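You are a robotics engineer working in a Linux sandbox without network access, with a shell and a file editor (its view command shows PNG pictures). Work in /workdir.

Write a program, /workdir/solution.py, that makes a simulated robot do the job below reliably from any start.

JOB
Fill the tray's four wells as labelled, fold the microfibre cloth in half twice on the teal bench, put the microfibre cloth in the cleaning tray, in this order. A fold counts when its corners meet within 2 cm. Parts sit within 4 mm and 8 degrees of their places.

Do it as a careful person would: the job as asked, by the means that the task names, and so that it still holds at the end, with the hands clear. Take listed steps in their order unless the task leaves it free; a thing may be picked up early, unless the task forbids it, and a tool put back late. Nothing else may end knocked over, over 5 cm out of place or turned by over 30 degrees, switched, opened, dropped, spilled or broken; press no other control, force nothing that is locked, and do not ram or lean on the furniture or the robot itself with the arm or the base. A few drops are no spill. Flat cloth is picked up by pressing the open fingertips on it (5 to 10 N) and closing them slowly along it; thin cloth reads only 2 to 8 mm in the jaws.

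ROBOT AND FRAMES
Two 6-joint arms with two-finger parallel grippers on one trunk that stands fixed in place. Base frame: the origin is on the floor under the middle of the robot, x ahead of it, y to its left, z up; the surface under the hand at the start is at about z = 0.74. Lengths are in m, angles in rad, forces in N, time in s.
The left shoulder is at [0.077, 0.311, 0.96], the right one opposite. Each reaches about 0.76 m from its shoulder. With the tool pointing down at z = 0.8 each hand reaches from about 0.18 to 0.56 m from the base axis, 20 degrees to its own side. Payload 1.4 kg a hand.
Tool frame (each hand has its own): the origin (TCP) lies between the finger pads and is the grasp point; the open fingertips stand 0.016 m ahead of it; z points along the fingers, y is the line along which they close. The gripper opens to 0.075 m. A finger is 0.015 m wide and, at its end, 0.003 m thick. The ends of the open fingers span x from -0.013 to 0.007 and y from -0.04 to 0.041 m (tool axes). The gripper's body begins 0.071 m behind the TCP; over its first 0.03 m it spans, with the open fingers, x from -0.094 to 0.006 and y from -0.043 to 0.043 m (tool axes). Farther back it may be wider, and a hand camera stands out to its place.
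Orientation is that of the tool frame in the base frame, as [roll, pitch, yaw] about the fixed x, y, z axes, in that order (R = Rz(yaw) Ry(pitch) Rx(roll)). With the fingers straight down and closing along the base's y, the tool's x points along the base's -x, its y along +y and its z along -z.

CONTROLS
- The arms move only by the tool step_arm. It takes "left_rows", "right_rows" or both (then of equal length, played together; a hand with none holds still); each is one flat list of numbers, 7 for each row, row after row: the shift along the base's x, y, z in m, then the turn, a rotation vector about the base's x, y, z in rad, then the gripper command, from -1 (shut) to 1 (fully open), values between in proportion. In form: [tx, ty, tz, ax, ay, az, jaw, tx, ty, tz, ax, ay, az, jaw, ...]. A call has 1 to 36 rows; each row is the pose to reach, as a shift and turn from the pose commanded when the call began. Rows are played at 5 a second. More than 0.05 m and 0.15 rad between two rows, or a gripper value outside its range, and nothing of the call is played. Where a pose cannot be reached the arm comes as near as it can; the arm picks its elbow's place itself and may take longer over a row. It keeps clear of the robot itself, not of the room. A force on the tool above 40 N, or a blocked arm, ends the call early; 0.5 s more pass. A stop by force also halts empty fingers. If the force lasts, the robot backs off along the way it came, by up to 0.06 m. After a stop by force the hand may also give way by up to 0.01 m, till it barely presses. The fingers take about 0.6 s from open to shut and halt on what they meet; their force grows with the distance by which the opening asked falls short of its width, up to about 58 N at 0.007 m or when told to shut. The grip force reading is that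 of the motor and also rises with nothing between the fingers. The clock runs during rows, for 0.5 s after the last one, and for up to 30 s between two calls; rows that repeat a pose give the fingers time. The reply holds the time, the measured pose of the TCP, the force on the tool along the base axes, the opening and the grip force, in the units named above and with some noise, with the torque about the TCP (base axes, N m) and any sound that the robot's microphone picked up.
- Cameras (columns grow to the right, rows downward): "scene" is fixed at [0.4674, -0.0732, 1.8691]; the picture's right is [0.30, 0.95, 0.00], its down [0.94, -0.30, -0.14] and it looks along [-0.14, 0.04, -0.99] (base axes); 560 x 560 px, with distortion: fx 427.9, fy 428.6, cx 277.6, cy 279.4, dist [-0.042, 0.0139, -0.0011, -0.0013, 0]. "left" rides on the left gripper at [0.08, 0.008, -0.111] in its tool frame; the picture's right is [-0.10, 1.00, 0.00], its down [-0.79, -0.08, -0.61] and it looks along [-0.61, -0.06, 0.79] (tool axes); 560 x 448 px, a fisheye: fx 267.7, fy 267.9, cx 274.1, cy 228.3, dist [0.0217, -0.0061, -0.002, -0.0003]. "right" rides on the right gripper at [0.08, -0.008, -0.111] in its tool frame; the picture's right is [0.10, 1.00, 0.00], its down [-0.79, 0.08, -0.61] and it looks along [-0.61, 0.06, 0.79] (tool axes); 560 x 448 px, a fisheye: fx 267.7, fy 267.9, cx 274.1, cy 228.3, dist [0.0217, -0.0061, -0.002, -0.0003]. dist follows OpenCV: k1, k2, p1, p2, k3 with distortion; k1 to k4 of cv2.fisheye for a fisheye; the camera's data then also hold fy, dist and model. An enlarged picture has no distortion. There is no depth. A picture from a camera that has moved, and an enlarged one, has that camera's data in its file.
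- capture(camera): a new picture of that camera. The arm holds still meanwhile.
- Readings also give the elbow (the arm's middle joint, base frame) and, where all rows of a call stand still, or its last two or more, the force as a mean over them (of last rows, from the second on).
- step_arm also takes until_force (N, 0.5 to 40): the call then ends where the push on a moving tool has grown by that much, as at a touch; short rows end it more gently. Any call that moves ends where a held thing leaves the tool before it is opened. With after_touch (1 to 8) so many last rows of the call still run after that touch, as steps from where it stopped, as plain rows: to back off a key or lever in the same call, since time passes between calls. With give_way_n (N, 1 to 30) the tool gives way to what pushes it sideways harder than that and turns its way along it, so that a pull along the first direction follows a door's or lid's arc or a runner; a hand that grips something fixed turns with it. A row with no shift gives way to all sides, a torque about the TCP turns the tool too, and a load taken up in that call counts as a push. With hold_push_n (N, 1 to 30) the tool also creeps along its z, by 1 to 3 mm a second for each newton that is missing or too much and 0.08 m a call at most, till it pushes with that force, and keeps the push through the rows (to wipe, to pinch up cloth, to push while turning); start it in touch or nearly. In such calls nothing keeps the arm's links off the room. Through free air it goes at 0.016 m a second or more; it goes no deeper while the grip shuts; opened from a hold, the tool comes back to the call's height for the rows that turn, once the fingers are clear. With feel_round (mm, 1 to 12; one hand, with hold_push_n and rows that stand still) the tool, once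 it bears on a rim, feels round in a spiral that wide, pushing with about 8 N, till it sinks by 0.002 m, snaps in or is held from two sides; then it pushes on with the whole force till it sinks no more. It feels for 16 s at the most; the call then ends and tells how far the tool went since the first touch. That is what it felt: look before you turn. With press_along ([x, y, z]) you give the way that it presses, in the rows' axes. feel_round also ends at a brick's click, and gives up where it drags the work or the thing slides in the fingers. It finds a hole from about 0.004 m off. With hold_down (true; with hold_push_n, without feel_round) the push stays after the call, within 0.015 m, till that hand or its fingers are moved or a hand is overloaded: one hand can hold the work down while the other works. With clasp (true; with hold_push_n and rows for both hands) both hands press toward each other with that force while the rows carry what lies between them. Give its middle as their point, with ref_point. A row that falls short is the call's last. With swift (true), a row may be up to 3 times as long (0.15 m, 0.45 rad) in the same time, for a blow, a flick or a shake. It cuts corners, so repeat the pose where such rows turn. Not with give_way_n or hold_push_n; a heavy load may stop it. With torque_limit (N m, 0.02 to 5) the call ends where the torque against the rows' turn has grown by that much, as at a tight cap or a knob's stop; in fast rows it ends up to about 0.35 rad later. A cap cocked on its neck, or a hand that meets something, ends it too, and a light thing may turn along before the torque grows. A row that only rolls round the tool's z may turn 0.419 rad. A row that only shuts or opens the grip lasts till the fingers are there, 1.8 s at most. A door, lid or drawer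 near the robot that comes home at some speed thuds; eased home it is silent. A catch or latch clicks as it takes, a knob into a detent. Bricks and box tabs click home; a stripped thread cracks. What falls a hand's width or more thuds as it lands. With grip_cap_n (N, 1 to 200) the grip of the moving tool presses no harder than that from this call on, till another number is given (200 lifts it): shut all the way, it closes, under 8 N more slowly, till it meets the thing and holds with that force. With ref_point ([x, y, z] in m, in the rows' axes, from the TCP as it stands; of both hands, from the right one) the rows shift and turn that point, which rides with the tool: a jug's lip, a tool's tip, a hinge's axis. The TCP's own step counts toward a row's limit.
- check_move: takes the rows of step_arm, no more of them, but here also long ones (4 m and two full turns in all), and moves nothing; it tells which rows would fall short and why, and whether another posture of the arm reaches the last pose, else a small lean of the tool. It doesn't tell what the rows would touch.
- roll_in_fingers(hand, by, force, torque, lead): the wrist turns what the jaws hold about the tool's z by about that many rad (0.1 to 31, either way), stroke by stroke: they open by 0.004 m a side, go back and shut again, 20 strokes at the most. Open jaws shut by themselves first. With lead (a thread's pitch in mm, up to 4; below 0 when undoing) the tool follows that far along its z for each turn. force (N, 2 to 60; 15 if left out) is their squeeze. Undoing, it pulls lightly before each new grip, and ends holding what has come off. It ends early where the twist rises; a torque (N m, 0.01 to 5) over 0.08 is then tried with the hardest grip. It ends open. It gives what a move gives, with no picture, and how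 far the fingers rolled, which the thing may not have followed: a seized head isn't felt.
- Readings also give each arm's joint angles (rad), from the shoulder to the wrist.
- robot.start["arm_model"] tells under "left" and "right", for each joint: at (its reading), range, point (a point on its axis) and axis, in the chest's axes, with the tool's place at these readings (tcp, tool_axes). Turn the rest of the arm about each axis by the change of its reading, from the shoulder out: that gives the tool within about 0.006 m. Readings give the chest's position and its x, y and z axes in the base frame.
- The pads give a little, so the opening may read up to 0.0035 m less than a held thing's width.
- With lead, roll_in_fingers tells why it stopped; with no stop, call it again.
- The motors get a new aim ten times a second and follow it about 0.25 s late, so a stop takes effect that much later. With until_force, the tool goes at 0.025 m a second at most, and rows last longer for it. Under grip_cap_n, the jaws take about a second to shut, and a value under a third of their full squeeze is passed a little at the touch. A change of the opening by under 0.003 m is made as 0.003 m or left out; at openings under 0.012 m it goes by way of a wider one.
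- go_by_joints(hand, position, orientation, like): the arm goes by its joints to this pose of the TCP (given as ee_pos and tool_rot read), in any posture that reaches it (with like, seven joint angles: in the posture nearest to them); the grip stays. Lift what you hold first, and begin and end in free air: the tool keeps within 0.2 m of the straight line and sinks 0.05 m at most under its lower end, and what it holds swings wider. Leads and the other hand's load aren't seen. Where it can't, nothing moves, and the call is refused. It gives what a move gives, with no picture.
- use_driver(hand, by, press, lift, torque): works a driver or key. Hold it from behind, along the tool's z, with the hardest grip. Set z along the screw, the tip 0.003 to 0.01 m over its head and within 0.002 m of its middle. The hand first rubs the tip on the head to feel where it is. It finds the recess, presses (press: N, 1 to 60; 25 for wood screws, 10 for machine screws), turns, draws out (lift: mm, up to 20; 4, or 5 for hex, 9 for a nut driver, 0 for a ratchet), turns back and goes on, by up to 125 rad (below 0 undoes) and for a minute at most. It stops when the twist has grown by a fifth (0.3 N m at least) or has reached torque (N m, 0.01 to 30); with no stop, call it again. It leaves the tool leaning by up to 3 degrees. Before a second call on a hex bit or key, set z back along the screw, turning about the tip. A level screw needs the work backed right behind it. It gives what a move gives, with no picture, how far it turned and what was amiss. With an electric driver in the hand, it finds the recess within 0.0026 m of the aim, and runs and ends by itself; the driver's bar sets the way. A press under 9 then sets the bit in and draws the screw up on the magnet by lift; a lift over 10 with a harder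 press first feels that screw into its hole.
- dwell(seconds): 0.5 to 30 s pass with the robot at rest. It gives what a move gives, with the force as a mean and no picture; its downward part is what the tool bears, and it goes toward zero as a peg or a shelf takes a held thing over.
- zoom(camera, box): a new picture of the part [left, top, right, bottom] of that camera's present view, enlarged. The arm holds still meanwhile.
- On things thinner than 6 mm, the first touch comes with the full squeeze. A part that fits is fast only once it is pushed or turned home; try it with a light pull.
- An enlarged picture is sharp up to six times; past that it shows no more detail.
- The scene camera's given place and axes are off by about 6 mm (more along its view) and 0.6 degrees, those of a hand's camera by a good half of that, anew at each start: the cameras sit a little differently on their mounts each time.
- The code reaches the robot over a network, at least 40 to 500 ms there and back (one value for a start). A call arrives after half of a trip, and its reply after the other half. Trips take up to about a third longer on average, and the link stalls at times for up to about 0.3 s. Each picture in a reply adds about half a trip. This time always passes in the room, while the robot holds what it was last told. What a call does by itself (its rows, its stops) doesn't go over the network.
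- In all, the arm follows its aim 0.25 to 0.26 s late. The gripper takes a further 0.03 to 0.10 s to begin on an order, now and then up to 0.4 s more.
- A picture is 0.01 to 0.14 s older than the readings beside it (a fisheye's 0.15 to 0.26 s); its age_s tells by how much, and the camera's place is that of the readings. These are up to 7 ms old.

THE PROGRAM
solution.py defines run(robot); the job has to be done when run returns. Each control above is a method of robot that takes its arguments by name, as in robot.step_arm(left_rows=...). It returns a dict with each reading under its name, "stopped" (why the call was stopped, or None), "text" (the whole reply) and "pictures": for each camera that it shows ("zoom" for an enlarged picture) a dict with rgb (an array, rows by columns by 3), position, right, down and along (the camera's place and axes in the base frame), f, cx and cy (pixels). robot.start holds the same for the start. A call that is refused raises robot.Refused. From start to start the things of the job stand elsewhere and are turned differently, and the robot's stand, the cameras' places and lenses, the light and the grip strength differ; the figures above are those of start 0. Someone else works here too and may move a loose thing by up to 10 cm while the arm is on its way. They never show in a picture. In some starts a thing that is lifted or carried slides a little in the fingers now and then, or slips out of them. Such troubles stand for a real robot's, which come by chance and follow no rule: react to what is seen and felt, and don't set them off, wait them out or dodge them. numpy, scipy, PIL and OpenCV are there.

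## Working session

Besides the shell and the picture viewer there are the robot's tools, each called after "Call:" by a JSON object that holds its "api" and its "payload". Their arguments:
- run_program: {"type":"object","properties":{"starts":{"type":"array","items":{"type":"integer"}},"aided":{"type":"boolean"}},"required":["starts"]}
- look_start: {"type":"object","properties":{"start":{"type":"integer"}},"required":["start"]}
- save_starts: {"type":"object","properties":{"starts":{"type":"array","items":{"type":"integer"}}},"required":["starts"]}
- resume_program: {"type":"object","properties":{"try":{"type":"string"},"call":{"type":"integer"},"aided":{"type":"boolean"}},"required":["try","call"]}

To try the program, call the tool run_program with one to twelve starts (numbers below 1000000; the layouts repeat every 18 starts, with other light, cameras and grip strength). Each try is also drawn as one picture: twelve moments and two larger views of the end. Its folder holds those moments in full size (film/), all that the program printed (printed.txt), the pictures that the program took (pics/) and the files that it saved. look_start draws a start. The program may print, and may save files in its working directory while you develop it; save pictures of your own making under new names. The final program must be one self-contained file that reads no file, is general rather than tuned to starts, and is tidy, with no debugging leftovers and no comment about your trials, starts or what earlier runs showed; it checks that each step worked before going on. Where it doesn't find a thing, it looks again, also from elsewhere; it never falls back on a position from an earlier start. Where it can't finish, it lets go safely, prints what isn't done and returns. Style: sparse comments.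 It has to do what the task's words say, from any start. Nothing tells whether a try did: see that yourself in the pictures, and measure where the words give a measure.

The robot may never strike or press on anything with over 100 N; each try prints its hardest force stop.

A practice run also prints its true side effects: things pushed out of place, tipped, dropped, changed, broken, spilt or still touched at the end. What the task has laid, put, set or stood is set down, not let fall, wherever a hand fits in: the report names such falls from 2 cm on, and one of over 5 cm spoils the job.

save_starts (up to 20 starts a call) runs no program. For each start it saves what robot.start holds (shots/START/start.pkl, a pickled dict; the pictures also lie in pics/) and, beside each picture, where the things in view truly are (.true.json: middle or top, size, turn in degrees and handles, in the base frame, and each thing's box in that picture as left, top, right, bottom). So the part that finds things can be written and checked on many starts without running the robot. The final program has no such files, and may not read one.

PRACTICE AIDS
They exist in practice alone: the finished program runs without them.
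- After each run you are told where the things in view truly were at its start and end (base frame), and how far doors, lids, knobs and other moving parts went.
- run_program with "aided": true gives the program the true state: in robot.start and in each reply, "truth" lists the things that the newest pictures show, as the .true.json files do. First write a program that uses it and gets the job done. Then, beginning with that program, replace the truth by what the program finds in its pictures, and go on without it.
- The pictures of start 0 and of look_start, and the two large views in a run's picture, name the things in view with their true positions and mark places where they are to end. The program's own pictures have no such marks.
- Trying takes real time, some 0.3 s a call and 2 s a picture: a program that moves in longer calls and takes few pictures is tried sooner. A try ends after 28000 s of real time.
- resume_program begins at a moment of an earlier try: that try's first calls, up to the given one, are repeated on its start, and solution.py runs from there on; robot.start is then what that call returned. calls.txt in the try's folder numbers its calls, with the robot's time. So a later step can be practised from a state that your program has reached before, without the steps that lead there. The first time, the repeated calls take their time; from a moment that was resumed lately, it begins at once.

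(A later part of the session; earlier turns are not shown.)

```bash
cd /workdir; wc -l src/*.py dev.py harness.py; cat build.sh; cat src/70_fold.py
```

```text
   143 src/10_base.py
   192 src/20_cam.py
   456 src/30_arm.py
   155 src/40_fit.py
   141 src/45_things.py
   110 src/50_room.py
   402 src/55_wells.py
    92 src/60_sheet.py
   458 src/70_fold.py
    41 dev.py
    61 harness.py
  2251 total
#!/bin/bash
cd /workdir
(cat src/10_base.py; echo "from harness import say,save,checkpoint,truth,dump,cloth_truth,corners,rel"; cat src/[2-8]*.py) > core.py
# ---------------------------------------------------------------- handling the cloth

VARIANT={}
SIDE = 0.317
LAYER = 0.0013
WIDE = 0.074
CLAMP_SHY = 0.003


def left_of(ahead):
    return heading(ahead + np.pi / 2)


def toe(R):
    """From the TCP to the fingertips' lowest point."""
    return R @ [np.clip(0.0015 - 0.08 * R[2, 0], -0.004, 0.007), 0.0, 0.0155]


def fingertips(arm):
    p, R = arm.pose()
    return p + toe(R)


def bear_on(rig, poses, force):
    """Lower hands to poses at which the fingertips touch, and push; returns the aims that do so."""
    aims = {}
    for arm, (p, R) in poses.items():
        steps = arm.aims(line(arm.state(), (p, R, arm.jaw), 0.006))
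        push = arm.strain(-force * UP)
        aims[arm] = steps + [(steps[-1][0] + push * min(1, k / 3), arm.jaw) for k in range(1, 6)]
    rig.send(aims, free=False, grip_cap_n=200)
    return {arm: steps[-1][0] for arm, steps in aims.items()}


def land(rig, spots, jaw, force, sheet):
    """Press the fingertips on spots of a sheet, given with the hands' rotations."""
    poses = {arm: (spot - toe(R), R) for arm, (spot, R) in spots.items()}
    rig.swing({arm: (at(p, 0.85), R, jaw) for arm, (p, R) in poses.items()})
    for arm in poses:
        rig.look(arm)
    rig.play({arm: route([arm.state(), (p + 0.03 * UP, R, jaw)]) + line((p + 0.03 * UP, R, jaw), (p + 0.007 * UP, R, jaw), 0.008)
              for arm, (p, R) in poses.items()})
    rig.settle({arm: (p + 0.005 * UP, R) for arm, (p, R) in poses.items()}, 0.001, 4)
    sheet.check_unmoved()
    return bear_on(rig, poses, force)


def gather(rig, aims, pace, wait=None):
    """Close the fingers slowly while they push; a stop drops the push, so it is put back."""
    for _ in range(5):
        starts = {arm: arm.opening + 3 * pace * (arm is wait) for arm in aims}
        count = int(max(starts.values()) / pace) + 5
        if not rig.send({arm: [(aim, float(np.clip(starts[arm] - k * pace, 0, arm.opening))) for k in range(count)]
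                         for arm, aim in aims.items()}, free=False):
            return
        wait = None


def unpinch(rig, arms):
    """Open pinches while they push on the bench, which spreads the gathered cloth again."""
    aims = bear_on(rig, {arm: (at(fingertips(arm), BENCH + LAYER) - toe(R), R) for arm in arms for R in [arm.pose()[1]]}, 5)
    for _ in range(3):
        if not rig.send({arm: [(aim, min(WIDE, arm.opening + 0.008 * k)) for k in range(1, 12)] for arm, aim in aims.items()}, free=False):
            break
    rig.rise(*arms)


def work_fingers(rig, arm, pin, R, jaw, force):
    """Bring the pushing fingers slowly to an opening, while the left one stays on its spot."""
    push = arm.strain(-force * UP)
    for _ in range(4):
        jaws = [*np.linspace(arm.opening, jaw, int(abs(arm.opening - jaw) / 0.004) + 2)[1:], jaw, jaw, jaw, jaw]
        aims = arm.aims([(pin - toe(R) - width / 2 * R[:, 1], R, width) for width in jaws])
        if not rig.send({arm: [(aim + push, width) for aim, width in aims]}, free=False):
            return


def holding(arm, layers=1):
    return 0.0008 * layers < arm.opening < 0.016


class Grip:
    """Hands on one edge of the cloth, moved as one through stations.

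    A station is the fingertips' middle, the cloth's heading and the fingers' lean along it.
    """

    def __init__(self, rig, arms, ahead):
        self.rig, self.arms = rig, arms
        middle, back = np.mean([fingertips(arm) for arm in arms], axis=0), rot(-ahead * UP)
        self.seats = {arm: (back @ (arm.pose()[0] - middle), back @ arm.pose()[1]) for arm in arms}
        self.station = np.r_[middle, ahead, 0.0]

    def poses(self, station):
        turns = {arm: rot(station[3] * UP) @ rot([0, -station[4] * (0.7 if arm.side > 0 else 1), 0]) for arm in self.arms}
        return {arm: (station[:3] + turns[arm] @ p, turns[arm] @ R, 0.0) for arm, (p, R) in self.seats.items()}

    def reaches(self, station):
        return all(reaches(arm, [pose], 0.006) for arm, pose in self.poses(station).items())

    def carry(self, stations, step=0.02):
        """Go through stations, leaning more where the reach needs it."""
        rows = [self.station]
        for goal in stations:
            change = goal - rows[-1]
            count = int(max(norm(change[:3]) / step, np.abs(change[3:5]).max() / 0.07)) + 1
            rows += list(rows[-1] + change * np.arange(1, count + 1)[:, None] / count)
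        rows = np.array(rows[1:])
        for row in rows:
            while not self.reaches(row) and row[4] < 1.1:
                row[4] += 0.05
        apart = np.abs(np.arange(len(rows))[:, None] - np.arange(len(rows)))
        rows[:, 4] = (rows[:, 4] - 0.07 * apart).max(1)
        stop = self.rig.play({arm: [self.poses(row)[arm] for row in rows] for arm in self.arms})
        self.station = rows[-1]
        self.check(stop)

    def swerve(self, middle, ahead):
        """Draw the edge round to a new middle and heading while the hands keep their own."""
        paths = {arm: [] for arm in self.arms}
        for arm, (p, R, _) in self.poses(self.station).items():
            tips = p + toe(R) - self.station[:3]
            for s in np.arange(1, 21) / 20:
                turned = rot(s * (ahead - self.station[3]) * UP) @ tips
                paths[arm].append((p + s * (middle - self.station[:3]) + turned - tips, R, 0.0))
        self.station[3] = ahead
        self.check(self.rig.play(paths))

    def check(self, stop):
        if stop and stop != 'out of reach':
            raise Trouble(stop)
        if not all(holding(arm) for arm in self.arms):
            raise Trouble('the cloth is not in the hand')

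    def let_go(self, jaw):
        opened = {arm: (p + jaw / 2 * abs(R[2, 1]) * UP, R, jaw) for arm in self.arms for p, R in [arm.pose()]}
        if self.rig.play({arm: line(arm.state(), pose, rows=4) for arm, pose in opened.items()}, rest=2):
            self.rig.grip({arm: jaw for arm in self.arms})
        back = -heading(self.station[3])
        self.rig.play({arm: route([arm.state(), (p - 0.03 * R[:, 2] + 0.02 * back, R, jaw),
                                   (p - 0.03 * R[:, 2] + 0.02 * back + 0.04 * arm.side * Y * (arm.side > 0) + 0.08 * UP, R, jaw)], step=0.012)
                       for arm, (p, R, _) in opened.items()})


def upright(arm, spot, yaw=None):
    """The hand's rotation that reaches a spot with the least lean."""
    out = unit(at(spot - arm.shoulder, 0))
    leans = [rot(lean * np.cross(out, UP)) @ tool(bearing(out) if yaw is None else yaw) for lean in (0.12, 0.3, 0.5, 0.7)]
    return next((R for R in leans if reaches(arm, [(spot + h * UP, R, 0) for h in (0.015, 0.11)], 0.015)), leans[-1])


def slide(rig, sheet, paths, jaw=0.0, force=5):
    """Press on a sheet and drag it; a path holds the fingertips' places with the hand's rotations."""
    land(rig, {arm: path[0] for arm, path in paths.items()}, jaw, force, sheet)
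    aims = {}
    for arm, path in paths.items():
        p, R = arm.pose()
        poses = [(at(spot, fingertips(arm)[2]) - toe(Q), Q, jaw) for spot, Q in path[1:]]
        steps, push = arm.aims(route([(p, R, jaw)] + poses, step=0.008, turn=0.06)), arm.strain(-force * UP)
        aims[arm] = [(aim + push, jaw) for aim, _ in steps + steps[-1:] * 2]
    rig.send(aims, free=False)
    rig.rise(*paths)


def draw_near(room, sheet, goal):
    """Slide the open cloth to a place with two fingertips."""
    shift, paths = at(goal - sheet.centre, 0), {}
    for arm, corner in zip(room.rig.arms, sheet.corners):
        spot = at(corner + 0.03 * (sheet.along - arm.side * sheet.across), BENCH + LAYER)
        while room.margin(spot + shift) < 0.02 or (spot + shift)[0] < 0.29:
            spot += 0.005 * sheet.along
        R = upright(arm, spot)
        paths[arm] = [(spot, R), (spot + shift + 0.007 * unit(shift), R)]
    slide(room.rig, sheet, paths)


def spread(rig, strip):
    """Pull the folded cloth's ends apart."""
    ends = strip.corners[[0, 3]].mean(0), strip.corners[[1, 2]].mean(0)
    way, slack = unit(ends[0] - ends[1]), SIDE - norm(ends[0] - ends[1])
    paths = {}
    for arm, end, share, yaw in zip(rig.arms, ends, (0.6, 0.4), (bearing(strip.along) - 0.3, None)):
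        spot = at(end - arm.side * 0.03 * way, BENCH + 2 * LAYER)
        pull = arm.side * (share * slack + 0.008) * way
        R = upright(arm, spot + pull * (arm is rig.right), yaw)
        paths[arm] = [(spot, R), (spot + pull, R)]
    slide(rig, strip, paths)


def first_pinches(rig, sheet):
    ahead = bearing(sheet.along)
    return {arm: (at(ends.mean(0) - arm.side * 0.022 * sheet.across, BENCH + LAYER), tool(ahead - arm.side * np.pi / 2, tilt))
            for arm, ends, tilt in zip(rig.arms, (sheet.corners[[0, 3]], sheet.corners[[1, 2]]), (-0.03, 0.14))}


def within_reach(room, sheet):
    return all(reaches(arm, [(spot + h * UP, R, 0) for h in (0.016, 0.12)], 0.012)
               and room.hand_clearance([(spot - toe(R) + 0.002 * UP, R, WIDE)]) > 0.005
               for arm, (spot, R) in first_pinches(room.rig, sheet).items())


def first_fold(room, sheet):
    """Pinch the middle line at both ends, lift it and lay the two halves down together."""
    rig = room.rig
    gather(rig, land(rig, first_pinches(rig, sheet), WIDE, 8, sheet), 0.005, wait=rig.right)
    say('pinched',*[round(a.opening*1e3,1) for a in rig.arms])
    if not all(holding(arm, 3) for arm in rig.arms):
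        unpinch(rig, rig.arms)
        raise Trouble('the fingers slipped on the cloth')
    grip = Grip(rig, rig.arms, bearing(sheet.along))
    grip.carry([grip.station + [0, 0, 0.15, 0, 0]], 0.015)
    lay_first(room, grip)


def lay_first(room, grip):
    end = np.array([0.412, np.clip(room.tray.p[1] + 0.335, 0.04, 0.075), BENCH])
    lay = [np.r_[end + run * heading(0.8) + height * UP, 0.8, 0.65]
           for run, height in ((0.2, 0.155), (0.195, 0.128), (0.12, 0.103), (0, 0.014))]
    grip.carry(lay[:1])
    grip.carry(lay[1:], 0.012)
    grip.swerve(np.array([end[0] + 0.04, end[1] - 0.04, BENCH + 0.012]), 1.19)
    grip.let_go(0.03)


def flat(ahead):
    """The left hand on its side, to close on an edge that runs along the heading ahead."""
    return rot(ahead * UP) @ rot([-1.05, 0, 0]) @ DOWN


def blade(p, R, jaw):
    """The pose that has the lower finger's leading corner at a point."""
    return p - R @ [0.008, jaw / 2, 0.017], R, jaw


def open_edge(rig, strip):
    """The strip's open edge as the scene camera shows it, from its left corner to its right, bridged where hidden."""
    view = rig.overhead(strip.frame); save(view,'edge%d'%rig.robot.n)
    rings = outlines(view, BENCH + 0.002)
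    if not rings:
        raise Trouble('the cloth is not to be seen')
    left, right = (sharp_corner(max(rings, key=lambda ring: (ring @ way).max()), way)
                   for way in (strip.along + 0.7 * strip.across, strip.along - 0.7 * strip.across))
    points, way = np.vstack(rings), unit(right - left)
    beside_bench = sample(ndimage.binary_dilation(teal(view.rgb), iterations=3).astype(np.float32), view.project(points)) > 0.5
    run, out = (points - left) @ way, (points - left) @ np.cross(UP, way)
    length = norm(right - left)
    seen = beside_bench & (out > -0.004) & (run > 0.004) & (run < length - 0.004)
    runs = np.linspace(0, length, 300)
    outs = np.full(len(runs), -1.0)
    np.maximum.at(outs, np.searchsorted(runs, run[seen]), out[seen])
    outs[[0, -1]] = 0
    outs = np.interp(runs, runs[outs > -1], outs[outs > -1])
    return left + runs[:, None] * way + outs[:, None] * np.cross(UP, way)


def face_edge(rig, middle, ahead):
    """Bring the left camera in front of the open edge."""
    arm = rig.left
    for turn in ahead + np.arange(0, 1, 0.05):
        pose = at(middle, 0.82) + 0.09 * left_of(turn), tool(turn - np.pi / 2, 0.7), OPEN
        if reaches(arm, [pose], 0.01):
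            rig.swing({arm: pose})
            rig.look(arm)
            return
    raise OutOfReach('the left hand cannot reach the open edge')


def edge_in_space(rig, edge, tag=None):
    """Where the left camera sees the cloth begin, along the scene camera's lines of sight to the edge."""
    middle = edge[len(edge) // 2]
    view = rig.look(rig.left, edge[norm(edge - middle) < 0.075] + 0.012 * UP)
    if tag: save(view,tag)
    _, g, b = cv2.GaussianBlur(view.rgb.astype(np.float32), (0, 0), 1.2).transpose(2, 0, 1)
    mask = (b + 2 < 0.75 * g) & (g > 0.13 * np.percentile(g, 75))
    heights = np.arange(-0.006, 0.07, 0.0005)
    sight = rig.scene.p - edge
    lines = edge[:, None] + (sight / sight[:, 2:])[:, None] * heights[:, None]
    seen = ndimage.binary_opening(sample(mask.astype(np.float32), view.project(lines)) > 0.5, np.ones((1, 2)))
    first = np.where(view.inside(view.project(edge), 3) & seen.any(1), seen.argmax(1), 12)
    out = ndimage.gaussian_filter1d(lines[np.arange(len(edge)), ndimage.median_filter(first, 5)], 2, axis=0, mode='nearest')
    if tag:
        im=view.rgb.copy()
        for u in view.project(out): cv2.circle(im,tuple(int(k) for k in u),1,(255,0,0),-1)
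        cv2.imwrite(tag+'_m.png',im[...,::-1]); dump(tag,edge,out,view)
    return out


class SecondGrip(Grip):
    """The right hand's pinch on the folded edge and the left hand's clamp on the open one.

    The pinch has drawn a loop into the jaws, so the clamp leads it by that much, at the station's last angle from above.
    """

    LOOP = 0.033

    def __init__(self, rig, ahead, span):
        self.rig, self.arms, self.span = rig, rig.arms, span
        self.turns = [rot(-ahead * UP) @ arm.pose()[1] for arm in rig.arms]
        self.station = np.r_[fingertips(rig.right) + (span / 2 - 0.012) * left_of(ahead), ahead, 0.0, 0.0]

    def poses(self, station):
        middle, (ahead, lean, swing) = station[:3], station[3:]
        left, right = (rot(ahead * UP) @ rot([0, -share * lean, 0]) @ R for share, R in zip((0.3, 1), self.turns))
        half = self.span / 2 * left_of(ahead)
        lead = self.LOOP * (np.cos(swing) * UP - np.sin(swing) * heading(ahead))
        tips = rot(ahead * UP) @ rot([0, -lean, 0]) @ toe(self.turns[1])
        return {self.rig.left: blade(middle + half + lead, left, 0.0), self.rig.right: (middle - half - tips, right, 0.0)}

    def let_go(self, jaw):
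        left, right = self.arms
        (p, R), (q, Q) = left.pose(), right.pose()
        tip, out, back = p + R @ [0.008, 0, 0.017], left_of(self.station[3] - 0.1), -heading(self.station[3])
        q = q + jaw / 2 * abs(Q[2, 1]) * UP
        self.rig.play({left: line(left.state(), blade(tip, R, 0.016), rows=4), right: line(right.state(), (q, Q, jaw), rows=4)}, rest=2)
        q = q - 0.03 * Q[:, 2] + 0.02 * back
        self.rig.play({left: route([left.state(), blade(tip + 0.035 * out, R, 0.016), blade(tip + 0.05 * out + 0.08 * UP, R, 0.016)], step=0.012),
                       right: route([right.state(), (q, Q, jaw), (q + 0.01 * back + 0.08 * UP, Q, jaw)], step=0.012)})


def pinch_fold(room, strip):
    """Pinch the middle of the folded edge."""
    rig, arm = room.rig, room.rig.right
    spot = at(strip.centre - (strip.depth / 2 - 0.02) * strip.along, BENCH + 2 * LAYER)
    gather(rig, land(rig, {arm: (spot, tool(bearing(strip.along), 0.6))}, WIDE, 9, strip), 0.012)
    say('pinched',round(arm.opening*1e3,1),cloth_truth(rig,bearing(strip.along),True))
    checkpoint((room,strip),rig,'o')


def raise_arch(room, strip):
    """Lift the pinch until the open edge arches; returns a point under the edge's middle, and the edge's heading."""
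    rig, arm = room.rig, room.rig.right
    p, R = arm.pose()
    for height, gap in ((0.052, 0.015), (0.064, 0.012), (0.078, 0.008)):
        if rig.move(arm, p + height * UP, R, 0.0, step=0.008) or not holding(arm, 3):
            raise Trouble('the fingers missed the cloth')
        rig.park(rig.left)
        edge = open_edge(rig, strip)
        way = unit(edge[-1] - edge[0])
        face_edge(rig, strip.centre + strip.depth / 2 * strip.along, bearing(-strip.across))
        edge = edge_in_space(rig, edge, 'arch')
        beyond = (edge - (edge[0] + edge[-1]) / 2) @ way + CLAMP_SHY
        room_below = edge[np.abs(beyond - 0.008) < 0.011, 2].min() - BENCH
        say('arch',height,'sep',int(norm(edge[-1]-edge[0])*1e3),'apex',int(beyond[edge[:,2].argmax()]*1e3),int((edge[:,2].max()-BENCH)*1e3),'clear',int(room_below*1e3))
        if room_below > gap:
            return at(edge[np.abs(beyond).argmin()], BENCH + max(room_below - 0.011, 0.005)), bearing(way)
    raise Trouble('the open edge does not rise')


def clamp_edge(room, strip, middle, ahead):
    """Clamp both layers of the open edge and lift them; returns how far the edge's middle lies beyond the clamp."""
    rig, arm = room.rig, room.rig.left
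    spot, turn = at(middle, BENCH + 0.005), ahead
    while not reaches(arm, [blade(spot + z * UP + out * left_of(turn), flat(turn), WIDE) for z in (0, 0.06) for out in (0.04, -0.02)], 0.003):
        turn += 0.03
        if turn > ahead + 0.9:
            raise OutOfReach('the left hand cannot reach the open edge')
    R, into = flat(turn), -left_of(turn)
    rig.swing({arm: blade(spot - 0.035 * into + 0.05 * UP, R, WIDE)})
    rig.move(arm, *blade(spot - 0.025 * into + 0.004 * UP, R, WIDE), step=0.015)
    rig.settle({arm: blade(spot - 0.015 * into, R, WIDE)}, 0.001, 3)
    rig.move(arm, *blade(spot + 0.016 * into, R, WIDE), step=0.006)
    top = middle + 0.016 * into
    rig.move(arm, *blade(top, R, WIDE), step=0.006)
    for _ in range(3):
        jaw = arm.opening
        if not rig.play({arm: [blade(top, R, jaw * max(0, 1 - k / 8)) for k in range(1, 11)]}, free=False):
            break
    rig.move(arm, *blade(at(top, max(top[2] + 0.015, BENCH + 0.06)), R, 0.0), step=0.008)
    if arm.opening < 0.002:
        raise Trouble('the fingers missed the open edge')
    edge, (p, R) = open_edge(rig, strip), arm.pose()
    way = unit(edge[-1] - edge[0]); tip=p+R@[0.008,0,0.001]
    off = ((edge[0] + edge[-1]) / 2 - p - R @ [0.008, 0, 0.001]) @ way - 0.003
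    say('level',int((tip[2]-BENCH)*1e3),'true',np.round((corners(rig)[[3,0,2,1]]-tip)@way*1e3),'seen',np.round((edge[[0,-1]]-tip)@way*1e3,1),'off %.1f'%(off*1e3),'hands',np.round((tip-fingertips(rig.right))@way*1e3,1),'open %.1f'%(arm.opening*1e3))
    return off


def let_down(rig):
    """Lower what the hands hold to the bench, open them and draw them back."""
    low = [arm for arm in rig.arms if arm.pose()[0][2] < BENCH + 0.2]
    shut = [arm for arm in low if arm.jaw < 0.01]
    lying = [arm for arm in low if abs(arm.pose()[1][2, 1]) > 0.5]
    try:
        if shut:
            drops = {arm: max(0.0, fingertips(arm)[2] - BENCH - 0.012) for arm in shut}
            rig.play({arm: line(arm.state(), (arm.pose()[0] - drop * UP, arm.pose()[1], arm.jaw), 0.012) for arm, drop in drops.items()})
        for arm in lying:
            p, R = arm.pose()
            tip, out, jaw = p + R @ [0.008, arm.opening / 2, 0.017], -unit(at(R[:, 2], 0)), max(arm.jaw, 0.018)
            rig.play({arm: line(arm.state(), blade(tip, R, jaw), rows=4)}, rest=2)
            rig.play({arm: route([arm.state(), blade(tip + 0.04 * out, R, jaw), blade(tip + 0.05 * out + 0.08 * UP, R, jaw)], step=0.012)})
        pinching = [arm for arm in shut if arm not in lying and holding(arm)]
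        if pinching:
            unpinch(rig, pinching)
    except OutOfReach:
        rig.grip({arm: max(arm.jaw, 0.03) for arm in low})


def second_fold(room, strip, within):
    """Lift the strip by the middles of both long edges and lay its halves down together."""
    rig = room.rig
    pinch_fold(room, strip)
    middle, ahead = raise_arch(room, strip)
    if abs(clamp_edge(room, strip, middle, ahead)) > within:
        raise Trouble('the clamp is not on the middle of the open edge')
    grip = SecondGrip(rig, ahead, strip.depth - 0.039)
    rig.play({arm: line(arm.state(), pose, 0.01, rows=6) for arm, pose in grip.poses(grip.station).items()})
    checkpoint((room,strip,grip),rig,'g2')
    lay_second(room, grip)


def lay_second(room, grip):
    end = np.array([0.34, 0.06, BENCH])
    while room.margin(end) < 0.052:
        end[0] += 0.002
    grip.carry([np.r_[at(grip.station, BENCH + 0.15), grip.station[3:]]], 0.015)
    lay = [np.r_[end + run * X + height * UP, 0, lean, swing] for run, height, lean, swing in
           ((0.245, 0.15, 0.1, 0), (0.245, 0.112, 0.1, 0), (0.16, 0.092, 0.2, 0.1), (0.095, 0.055, 0.45, 0.7),
            (0.04, 0.018, 0.75, 1.35), (0, 0.012, 0.8, 1.45))]
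    grip.carry(lay[:2])
    cloth_truth(room.rig,0,True); p,R=room.rig.left.pose(); say('hang',np.round((corners(room.rig)-p-R@[0.008,0,0.001])*1e3).astype(int).T.tolist(),np.round((corners(room.rig)[:,2]-BENCH)*1e3))
    grip.carry(lay[2:], 0.012)
    grip.let_go(0.036)


def tow_path(room, start, ahead):
    """The right hand's way into the basin, turning as the packet trails behind it."""
    stations = [start, start + 0.022 * UP - 0.012 * heading(ahead)]
    stations += [room.tray.place(Tray.BASIN + [0, y, z]) for y, z in
                 ((0.135, 0.038), (0.06, 0.036), (-0.03, 0.022), (-0.072, 0.005))]
    tail, path = at(start, 0) + 0.11 * heading(ahead), []
    for p, _, _ in route([(station, DOWN, 0) for station in stations], step=0.008):
        way, out = unit(tail - at(p, 0)), unit(at(p - room.rig.right.shoulder, 0))
        tail = at(p, 0) + 0.11 * way
        R = rot(0.15 * np.cross(out, UP)) @ tool(min(bearing(way), bearing(out) + 1.9))
        path.append((p - toe(R), R, 0.0))
    return path


def tow_into_tray(room, packet):
    """Pinch the packet at its last fold, gathering only its closed side, and draw it over the rim into the basin."""
    rig, arm, ahead = room.rig, room.rig.right, bearing(packet.along)
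    along, across = np.array([packet.along, packet.across]) @ (packet.points - packet.centre).T
    jaw,inset,side=VARIANT['tow']
    nose = np.percentile(along[(np.abs(across + 0.015) < 0.035) & (along < 0)], 70)
    pin, R = at(packet.centre + (nose + inset) * packet.along + side * packet.across, BENCH + 0.003), tool(ahead, 0.15)
    land(rig, {arm: (pin - jaw / 2 * R[:, 1], R)}, jaw, 9, packet)
    work_fingers(rig, arm, pin, R, 0.0, 9)
    rel(rig,'took','t0'); say('pin',np.round((fingertips(arm)-pin)@rot(ahead*UP)*1e3))
    if not holding(arm, 3):
        raise Trouble('the fingers missed the cloth')
    path = tow_path(room, fingertips(arm), ahead)
    stop = rig.play({arm: path}); rel(rig,'in %s'%stop,'t2')
    p, R = arm.pose()
    pin = at(fingertips(arm), BENCH + Tray.FLOOR + 0.003)
    bear_on(rig, {arm: (pin - toe(R), R)}, 5)
    work_fingers(rig, arm, pin, R, jaw - 0.01, 5)
    rig.move(arm, arm.pose()[0] + 0.08 * UP, step=0.01)
```

```bash
cd /workdir; cat dev.py; cat solution.py; cat src/60_sheet.py
```

```text
import sys; sys.path.insert(0,'/workdir')
from core import *
from harness import *
def plough(rig):
    L=rig.left; rig.overhead()
    todo=sorted([np.array(rig.robot.truth[n]['centre']) for n in ('air blower','screen cleaner','dust brush','swab tube') if n in rig.robot.truth],key=lambda p:-p[1])
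    for p in todo:
        if p[1]>0.42 or p[0]<0.27 or p[0]>0.63: continue
        R=tool(0,0.2 if p[0]<0.48 else 0.75); a=np.array([p[0],p[1]-0.06,0.765]); b=np.array([p[0]-0.02,0.49,0.765])
        try:
            rig.swing({L:(a+0.11*UP,R,0.0)}); rig.play({L:route([L.state(),(a,R,0.0),(b,R,0.0),(b+0.11*UP,R,0.0)],step=0.04)},rest=0)
        except Trouble as e: say(e)
def bare(robot):
    rig=Rig(Spy(robot)); rig.calibrate(); room=Room(rig); room.find_tray(); plough(rig)
    for t in room.things: t.stowed=True
    room.set_tray(room.tray); return room
def tell(tag,s,true=True): say(tag,np.round(s.centre[:2]*1e3),np.round([s.depth*1e3,s.width*1e3,np.degrees(bearing(s.along)),s.area*1e3]),s.is_rectangle(0.015),cloth_truth(s.rig,bearing(s.along)) if true else '')
def fold1(room):
    rig=room.rig
    for _ in range(5):
        s=Sheet(rig); tell('sheet',s,False)
        try:
            if within_reach(room,s): first_fold(room,s); break
            draw_near(room,s,np.array([0.45,np.clip(s.centre[1],room.tray.p[1]+0.31,0.08),0]))
        except Trouble as e: say('AGAIN',e); let_down(rig)
    s=Sheet(rig,1.22); save(s.view,'strip'); tell('STRIP',s); checkpoint((room,s),rig,'f1'); return s
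def fold2(room,s,tols):
    rig=room.rig
    for tol in tols:
        try:
            second_fold(room,s,tol); break
        except Trouble as e:
            say('AGAIN',e); let_down(rig)
            for k in range(3):
                s=Sheet(rig,1.22); tell('pleat',s); save(s.view,'pl%d'%k)
                if min(norm(s.corners[3]-s.corners[2]),norm(s.corners[0]-s.corners[1])+0.008)>SIDE-0.012 or k==2: break
                spread(rig,s)
    s=Sheet(room.rig); save(s.view,'e'); tell('END',s); checkpoint((room,s),room.rig,'f2'); return s
def transfer(room,s):
    rig=room.rig; tow_into_tray(room,s)
    s=Sheet(room.rig); save(s.view,'t3'); rel(rig,'TRAY'); q=(s.points-room.tray.place(Tray.BASIN))@room.tray.R; say('extent',np.round(q.min(0)[:2]*1e3),np.round(q.max(0)[:2]*1e3))
import sys; sys.path.insert(0,'/workdir')
from dev import *
@guarded
def run(robot):
    n=startno(); VARIANT.update(tow=[(0.06,0.014,0.005),(0.074,0.016,0.015)][n%2]); say('VAR',VARIANT)
    room=bare(robot); s=fold1(room); transfer(room,fold2(room,s,(0.005,1)))
# ---------------------------------------------------------------- seeing the cloth

def yellow(rgb):
    r, g, b = channels(rgb)
    return (b < 0.7 * g) & (g > 0.66 * r) & (g < 1.04 * r) & (r > 35)


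def outlines(view, z=BENCH + 0.001):
    """The outlines of the cloth's visible parts on the bench, counter-clockwise, the largest first."""
    labels, count = ndimage.label(ndimage.binary_opening(yellow(view.rgb)))
    sizes, rings = np.bincount(labels.ravel())[1:], []
    for label in np.argsort(-sizes):
        if sizes[label] < 150:
            break
        mask = ndimage.binary_fill_holes(labels == label + 1).astype(np.float32)
        fine = cv2.resize(cv2.GaussianBlur(mask, (0, 0), 0.6), None, fx=2, fy=2) > 0.4
        contour = max(cv2.findContours(fine.astype(np.uint8), cv2.RETR_EXTERNAL, cv2.CHAIN_APPROX_NONE)[0], key=len)
        ring = view.ground(contour[:, 0] / 2 - 0.25, z)
        rings.append(ring if cv2.contourArea(ring[:, :2].astype(np.float32), True) > 0 else ring[::-1])
    return rings


def sharp_corner(points, outward):
    """The outline's corner that sticks out farthest in a direction."""
    i = np.argmax(points @ outward)
    ring = np.roll(points, -i, 0)
    lines = []
    for side in (ring[:len(ring) // 2], ring[:len(ring) // 2:-1]):
        reach = np.maximum.accumulate(norm(side - ring[0]))
        near = side[(reach > 0.003) & (reach < 0.016), :2]
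        if len(near) < 5:
            return ring[0]
        lines.append((near.mean(0), np.linalg.svd(near - near.mean(0), full_matrices=False)[2][0]))
    (a, u), (b, v) = lines
    M = np.array([u, -v]).T
    if abs(np.linalg.det(M)) < 0.5:
        return ring[0]
    corner = at(a + u * np.linalg.solve(M, b - a)[0], ring[0, 2])
    return corner if norm(corner - ring[0]) < 0.005 else ring[0]


def quad(points, ahead=0.0):
    """Corners near left, near right, far right and far left, as seen along the heading ahead."""
    turn = np.radians(cv2.minAreaRect(points[:, :2].astype(np.float32) * 1000)[2])
    turn = ahead + wrap(4 * (turn - ahead)) / 4
    return np.array([sharp_corner(points, heading(turn + k * np.pi / 4)) for k in (3, 5, 7, 1)])


class Sheet:
    """The cloth as it lies, seen from above with the arms out of the way."""

    def __init__(self, rig, ahead=0.0):
        self.rig = rig
        for _ in range(3):
            rig.park(*rig.arms)
            rings = outlines(rig.overhead())
            if rings:
                self.frame = np.vstack([rings[0] + 0.03 * way for way in circle(4)])
                self.view = rig.overhead(self.frame)
                rings = outlines(self.view)
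                if rings:
                    break
        else:
            raise Trouble('the cloth is not to be seen')
        self.points = rings[0]
        self.area = cv2.contourArea(self.points[:, :2].astype(np.float32) * 1000) / 1e6
        self.face(ahead)

    def face(self, ahead):
        self.corners = near_left, near_right, far_right, far_left = quad(self.points, ahead)
        self.centre = self.corners.mean(0)
        self.across = unit(far_left - far_right + near_left - near_right)
        self.along = np.cross(self.across, UP)
        self.depth = (far_left + far_right - near_left - near_right) @ self.along / 2
        self.width = (far_left + near_left - far_right - near_right) @ self.across / 2
        return self

    def is_rectangle(self, within):
        sides = np.array([[-1, 1], [-1, -1], [1, -1], [1, 1]]) * [self.depth / 2, self.width / 2]
        ideal = self.centre + sides @ np.array([self.along, self.across])
        return norm(self.corners - ideal).max() < within and abs(self.area / (self.depth * self.width) - 1) < 0.08

    def check_unmoved(self):
        view = self.rig.overhead(self.frame)
        inward = unit(self.centre - self.points)
        inner, outer = (view.project(self.points + way * 0.008 * inward) for way in (1, -1))
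        bench, cloth = (mask(view.rgb).astype(np.float32) for mask in (teal, yellow))
        wrong = sample(bench, inner).sum() + sample(cloth, outer).sum()
        if wrong > 0.1 * (sample(cloth, inner).sum() + sample(bench, outer).sum()):
            raise Trouble('the cloth is no longer where it was')
```

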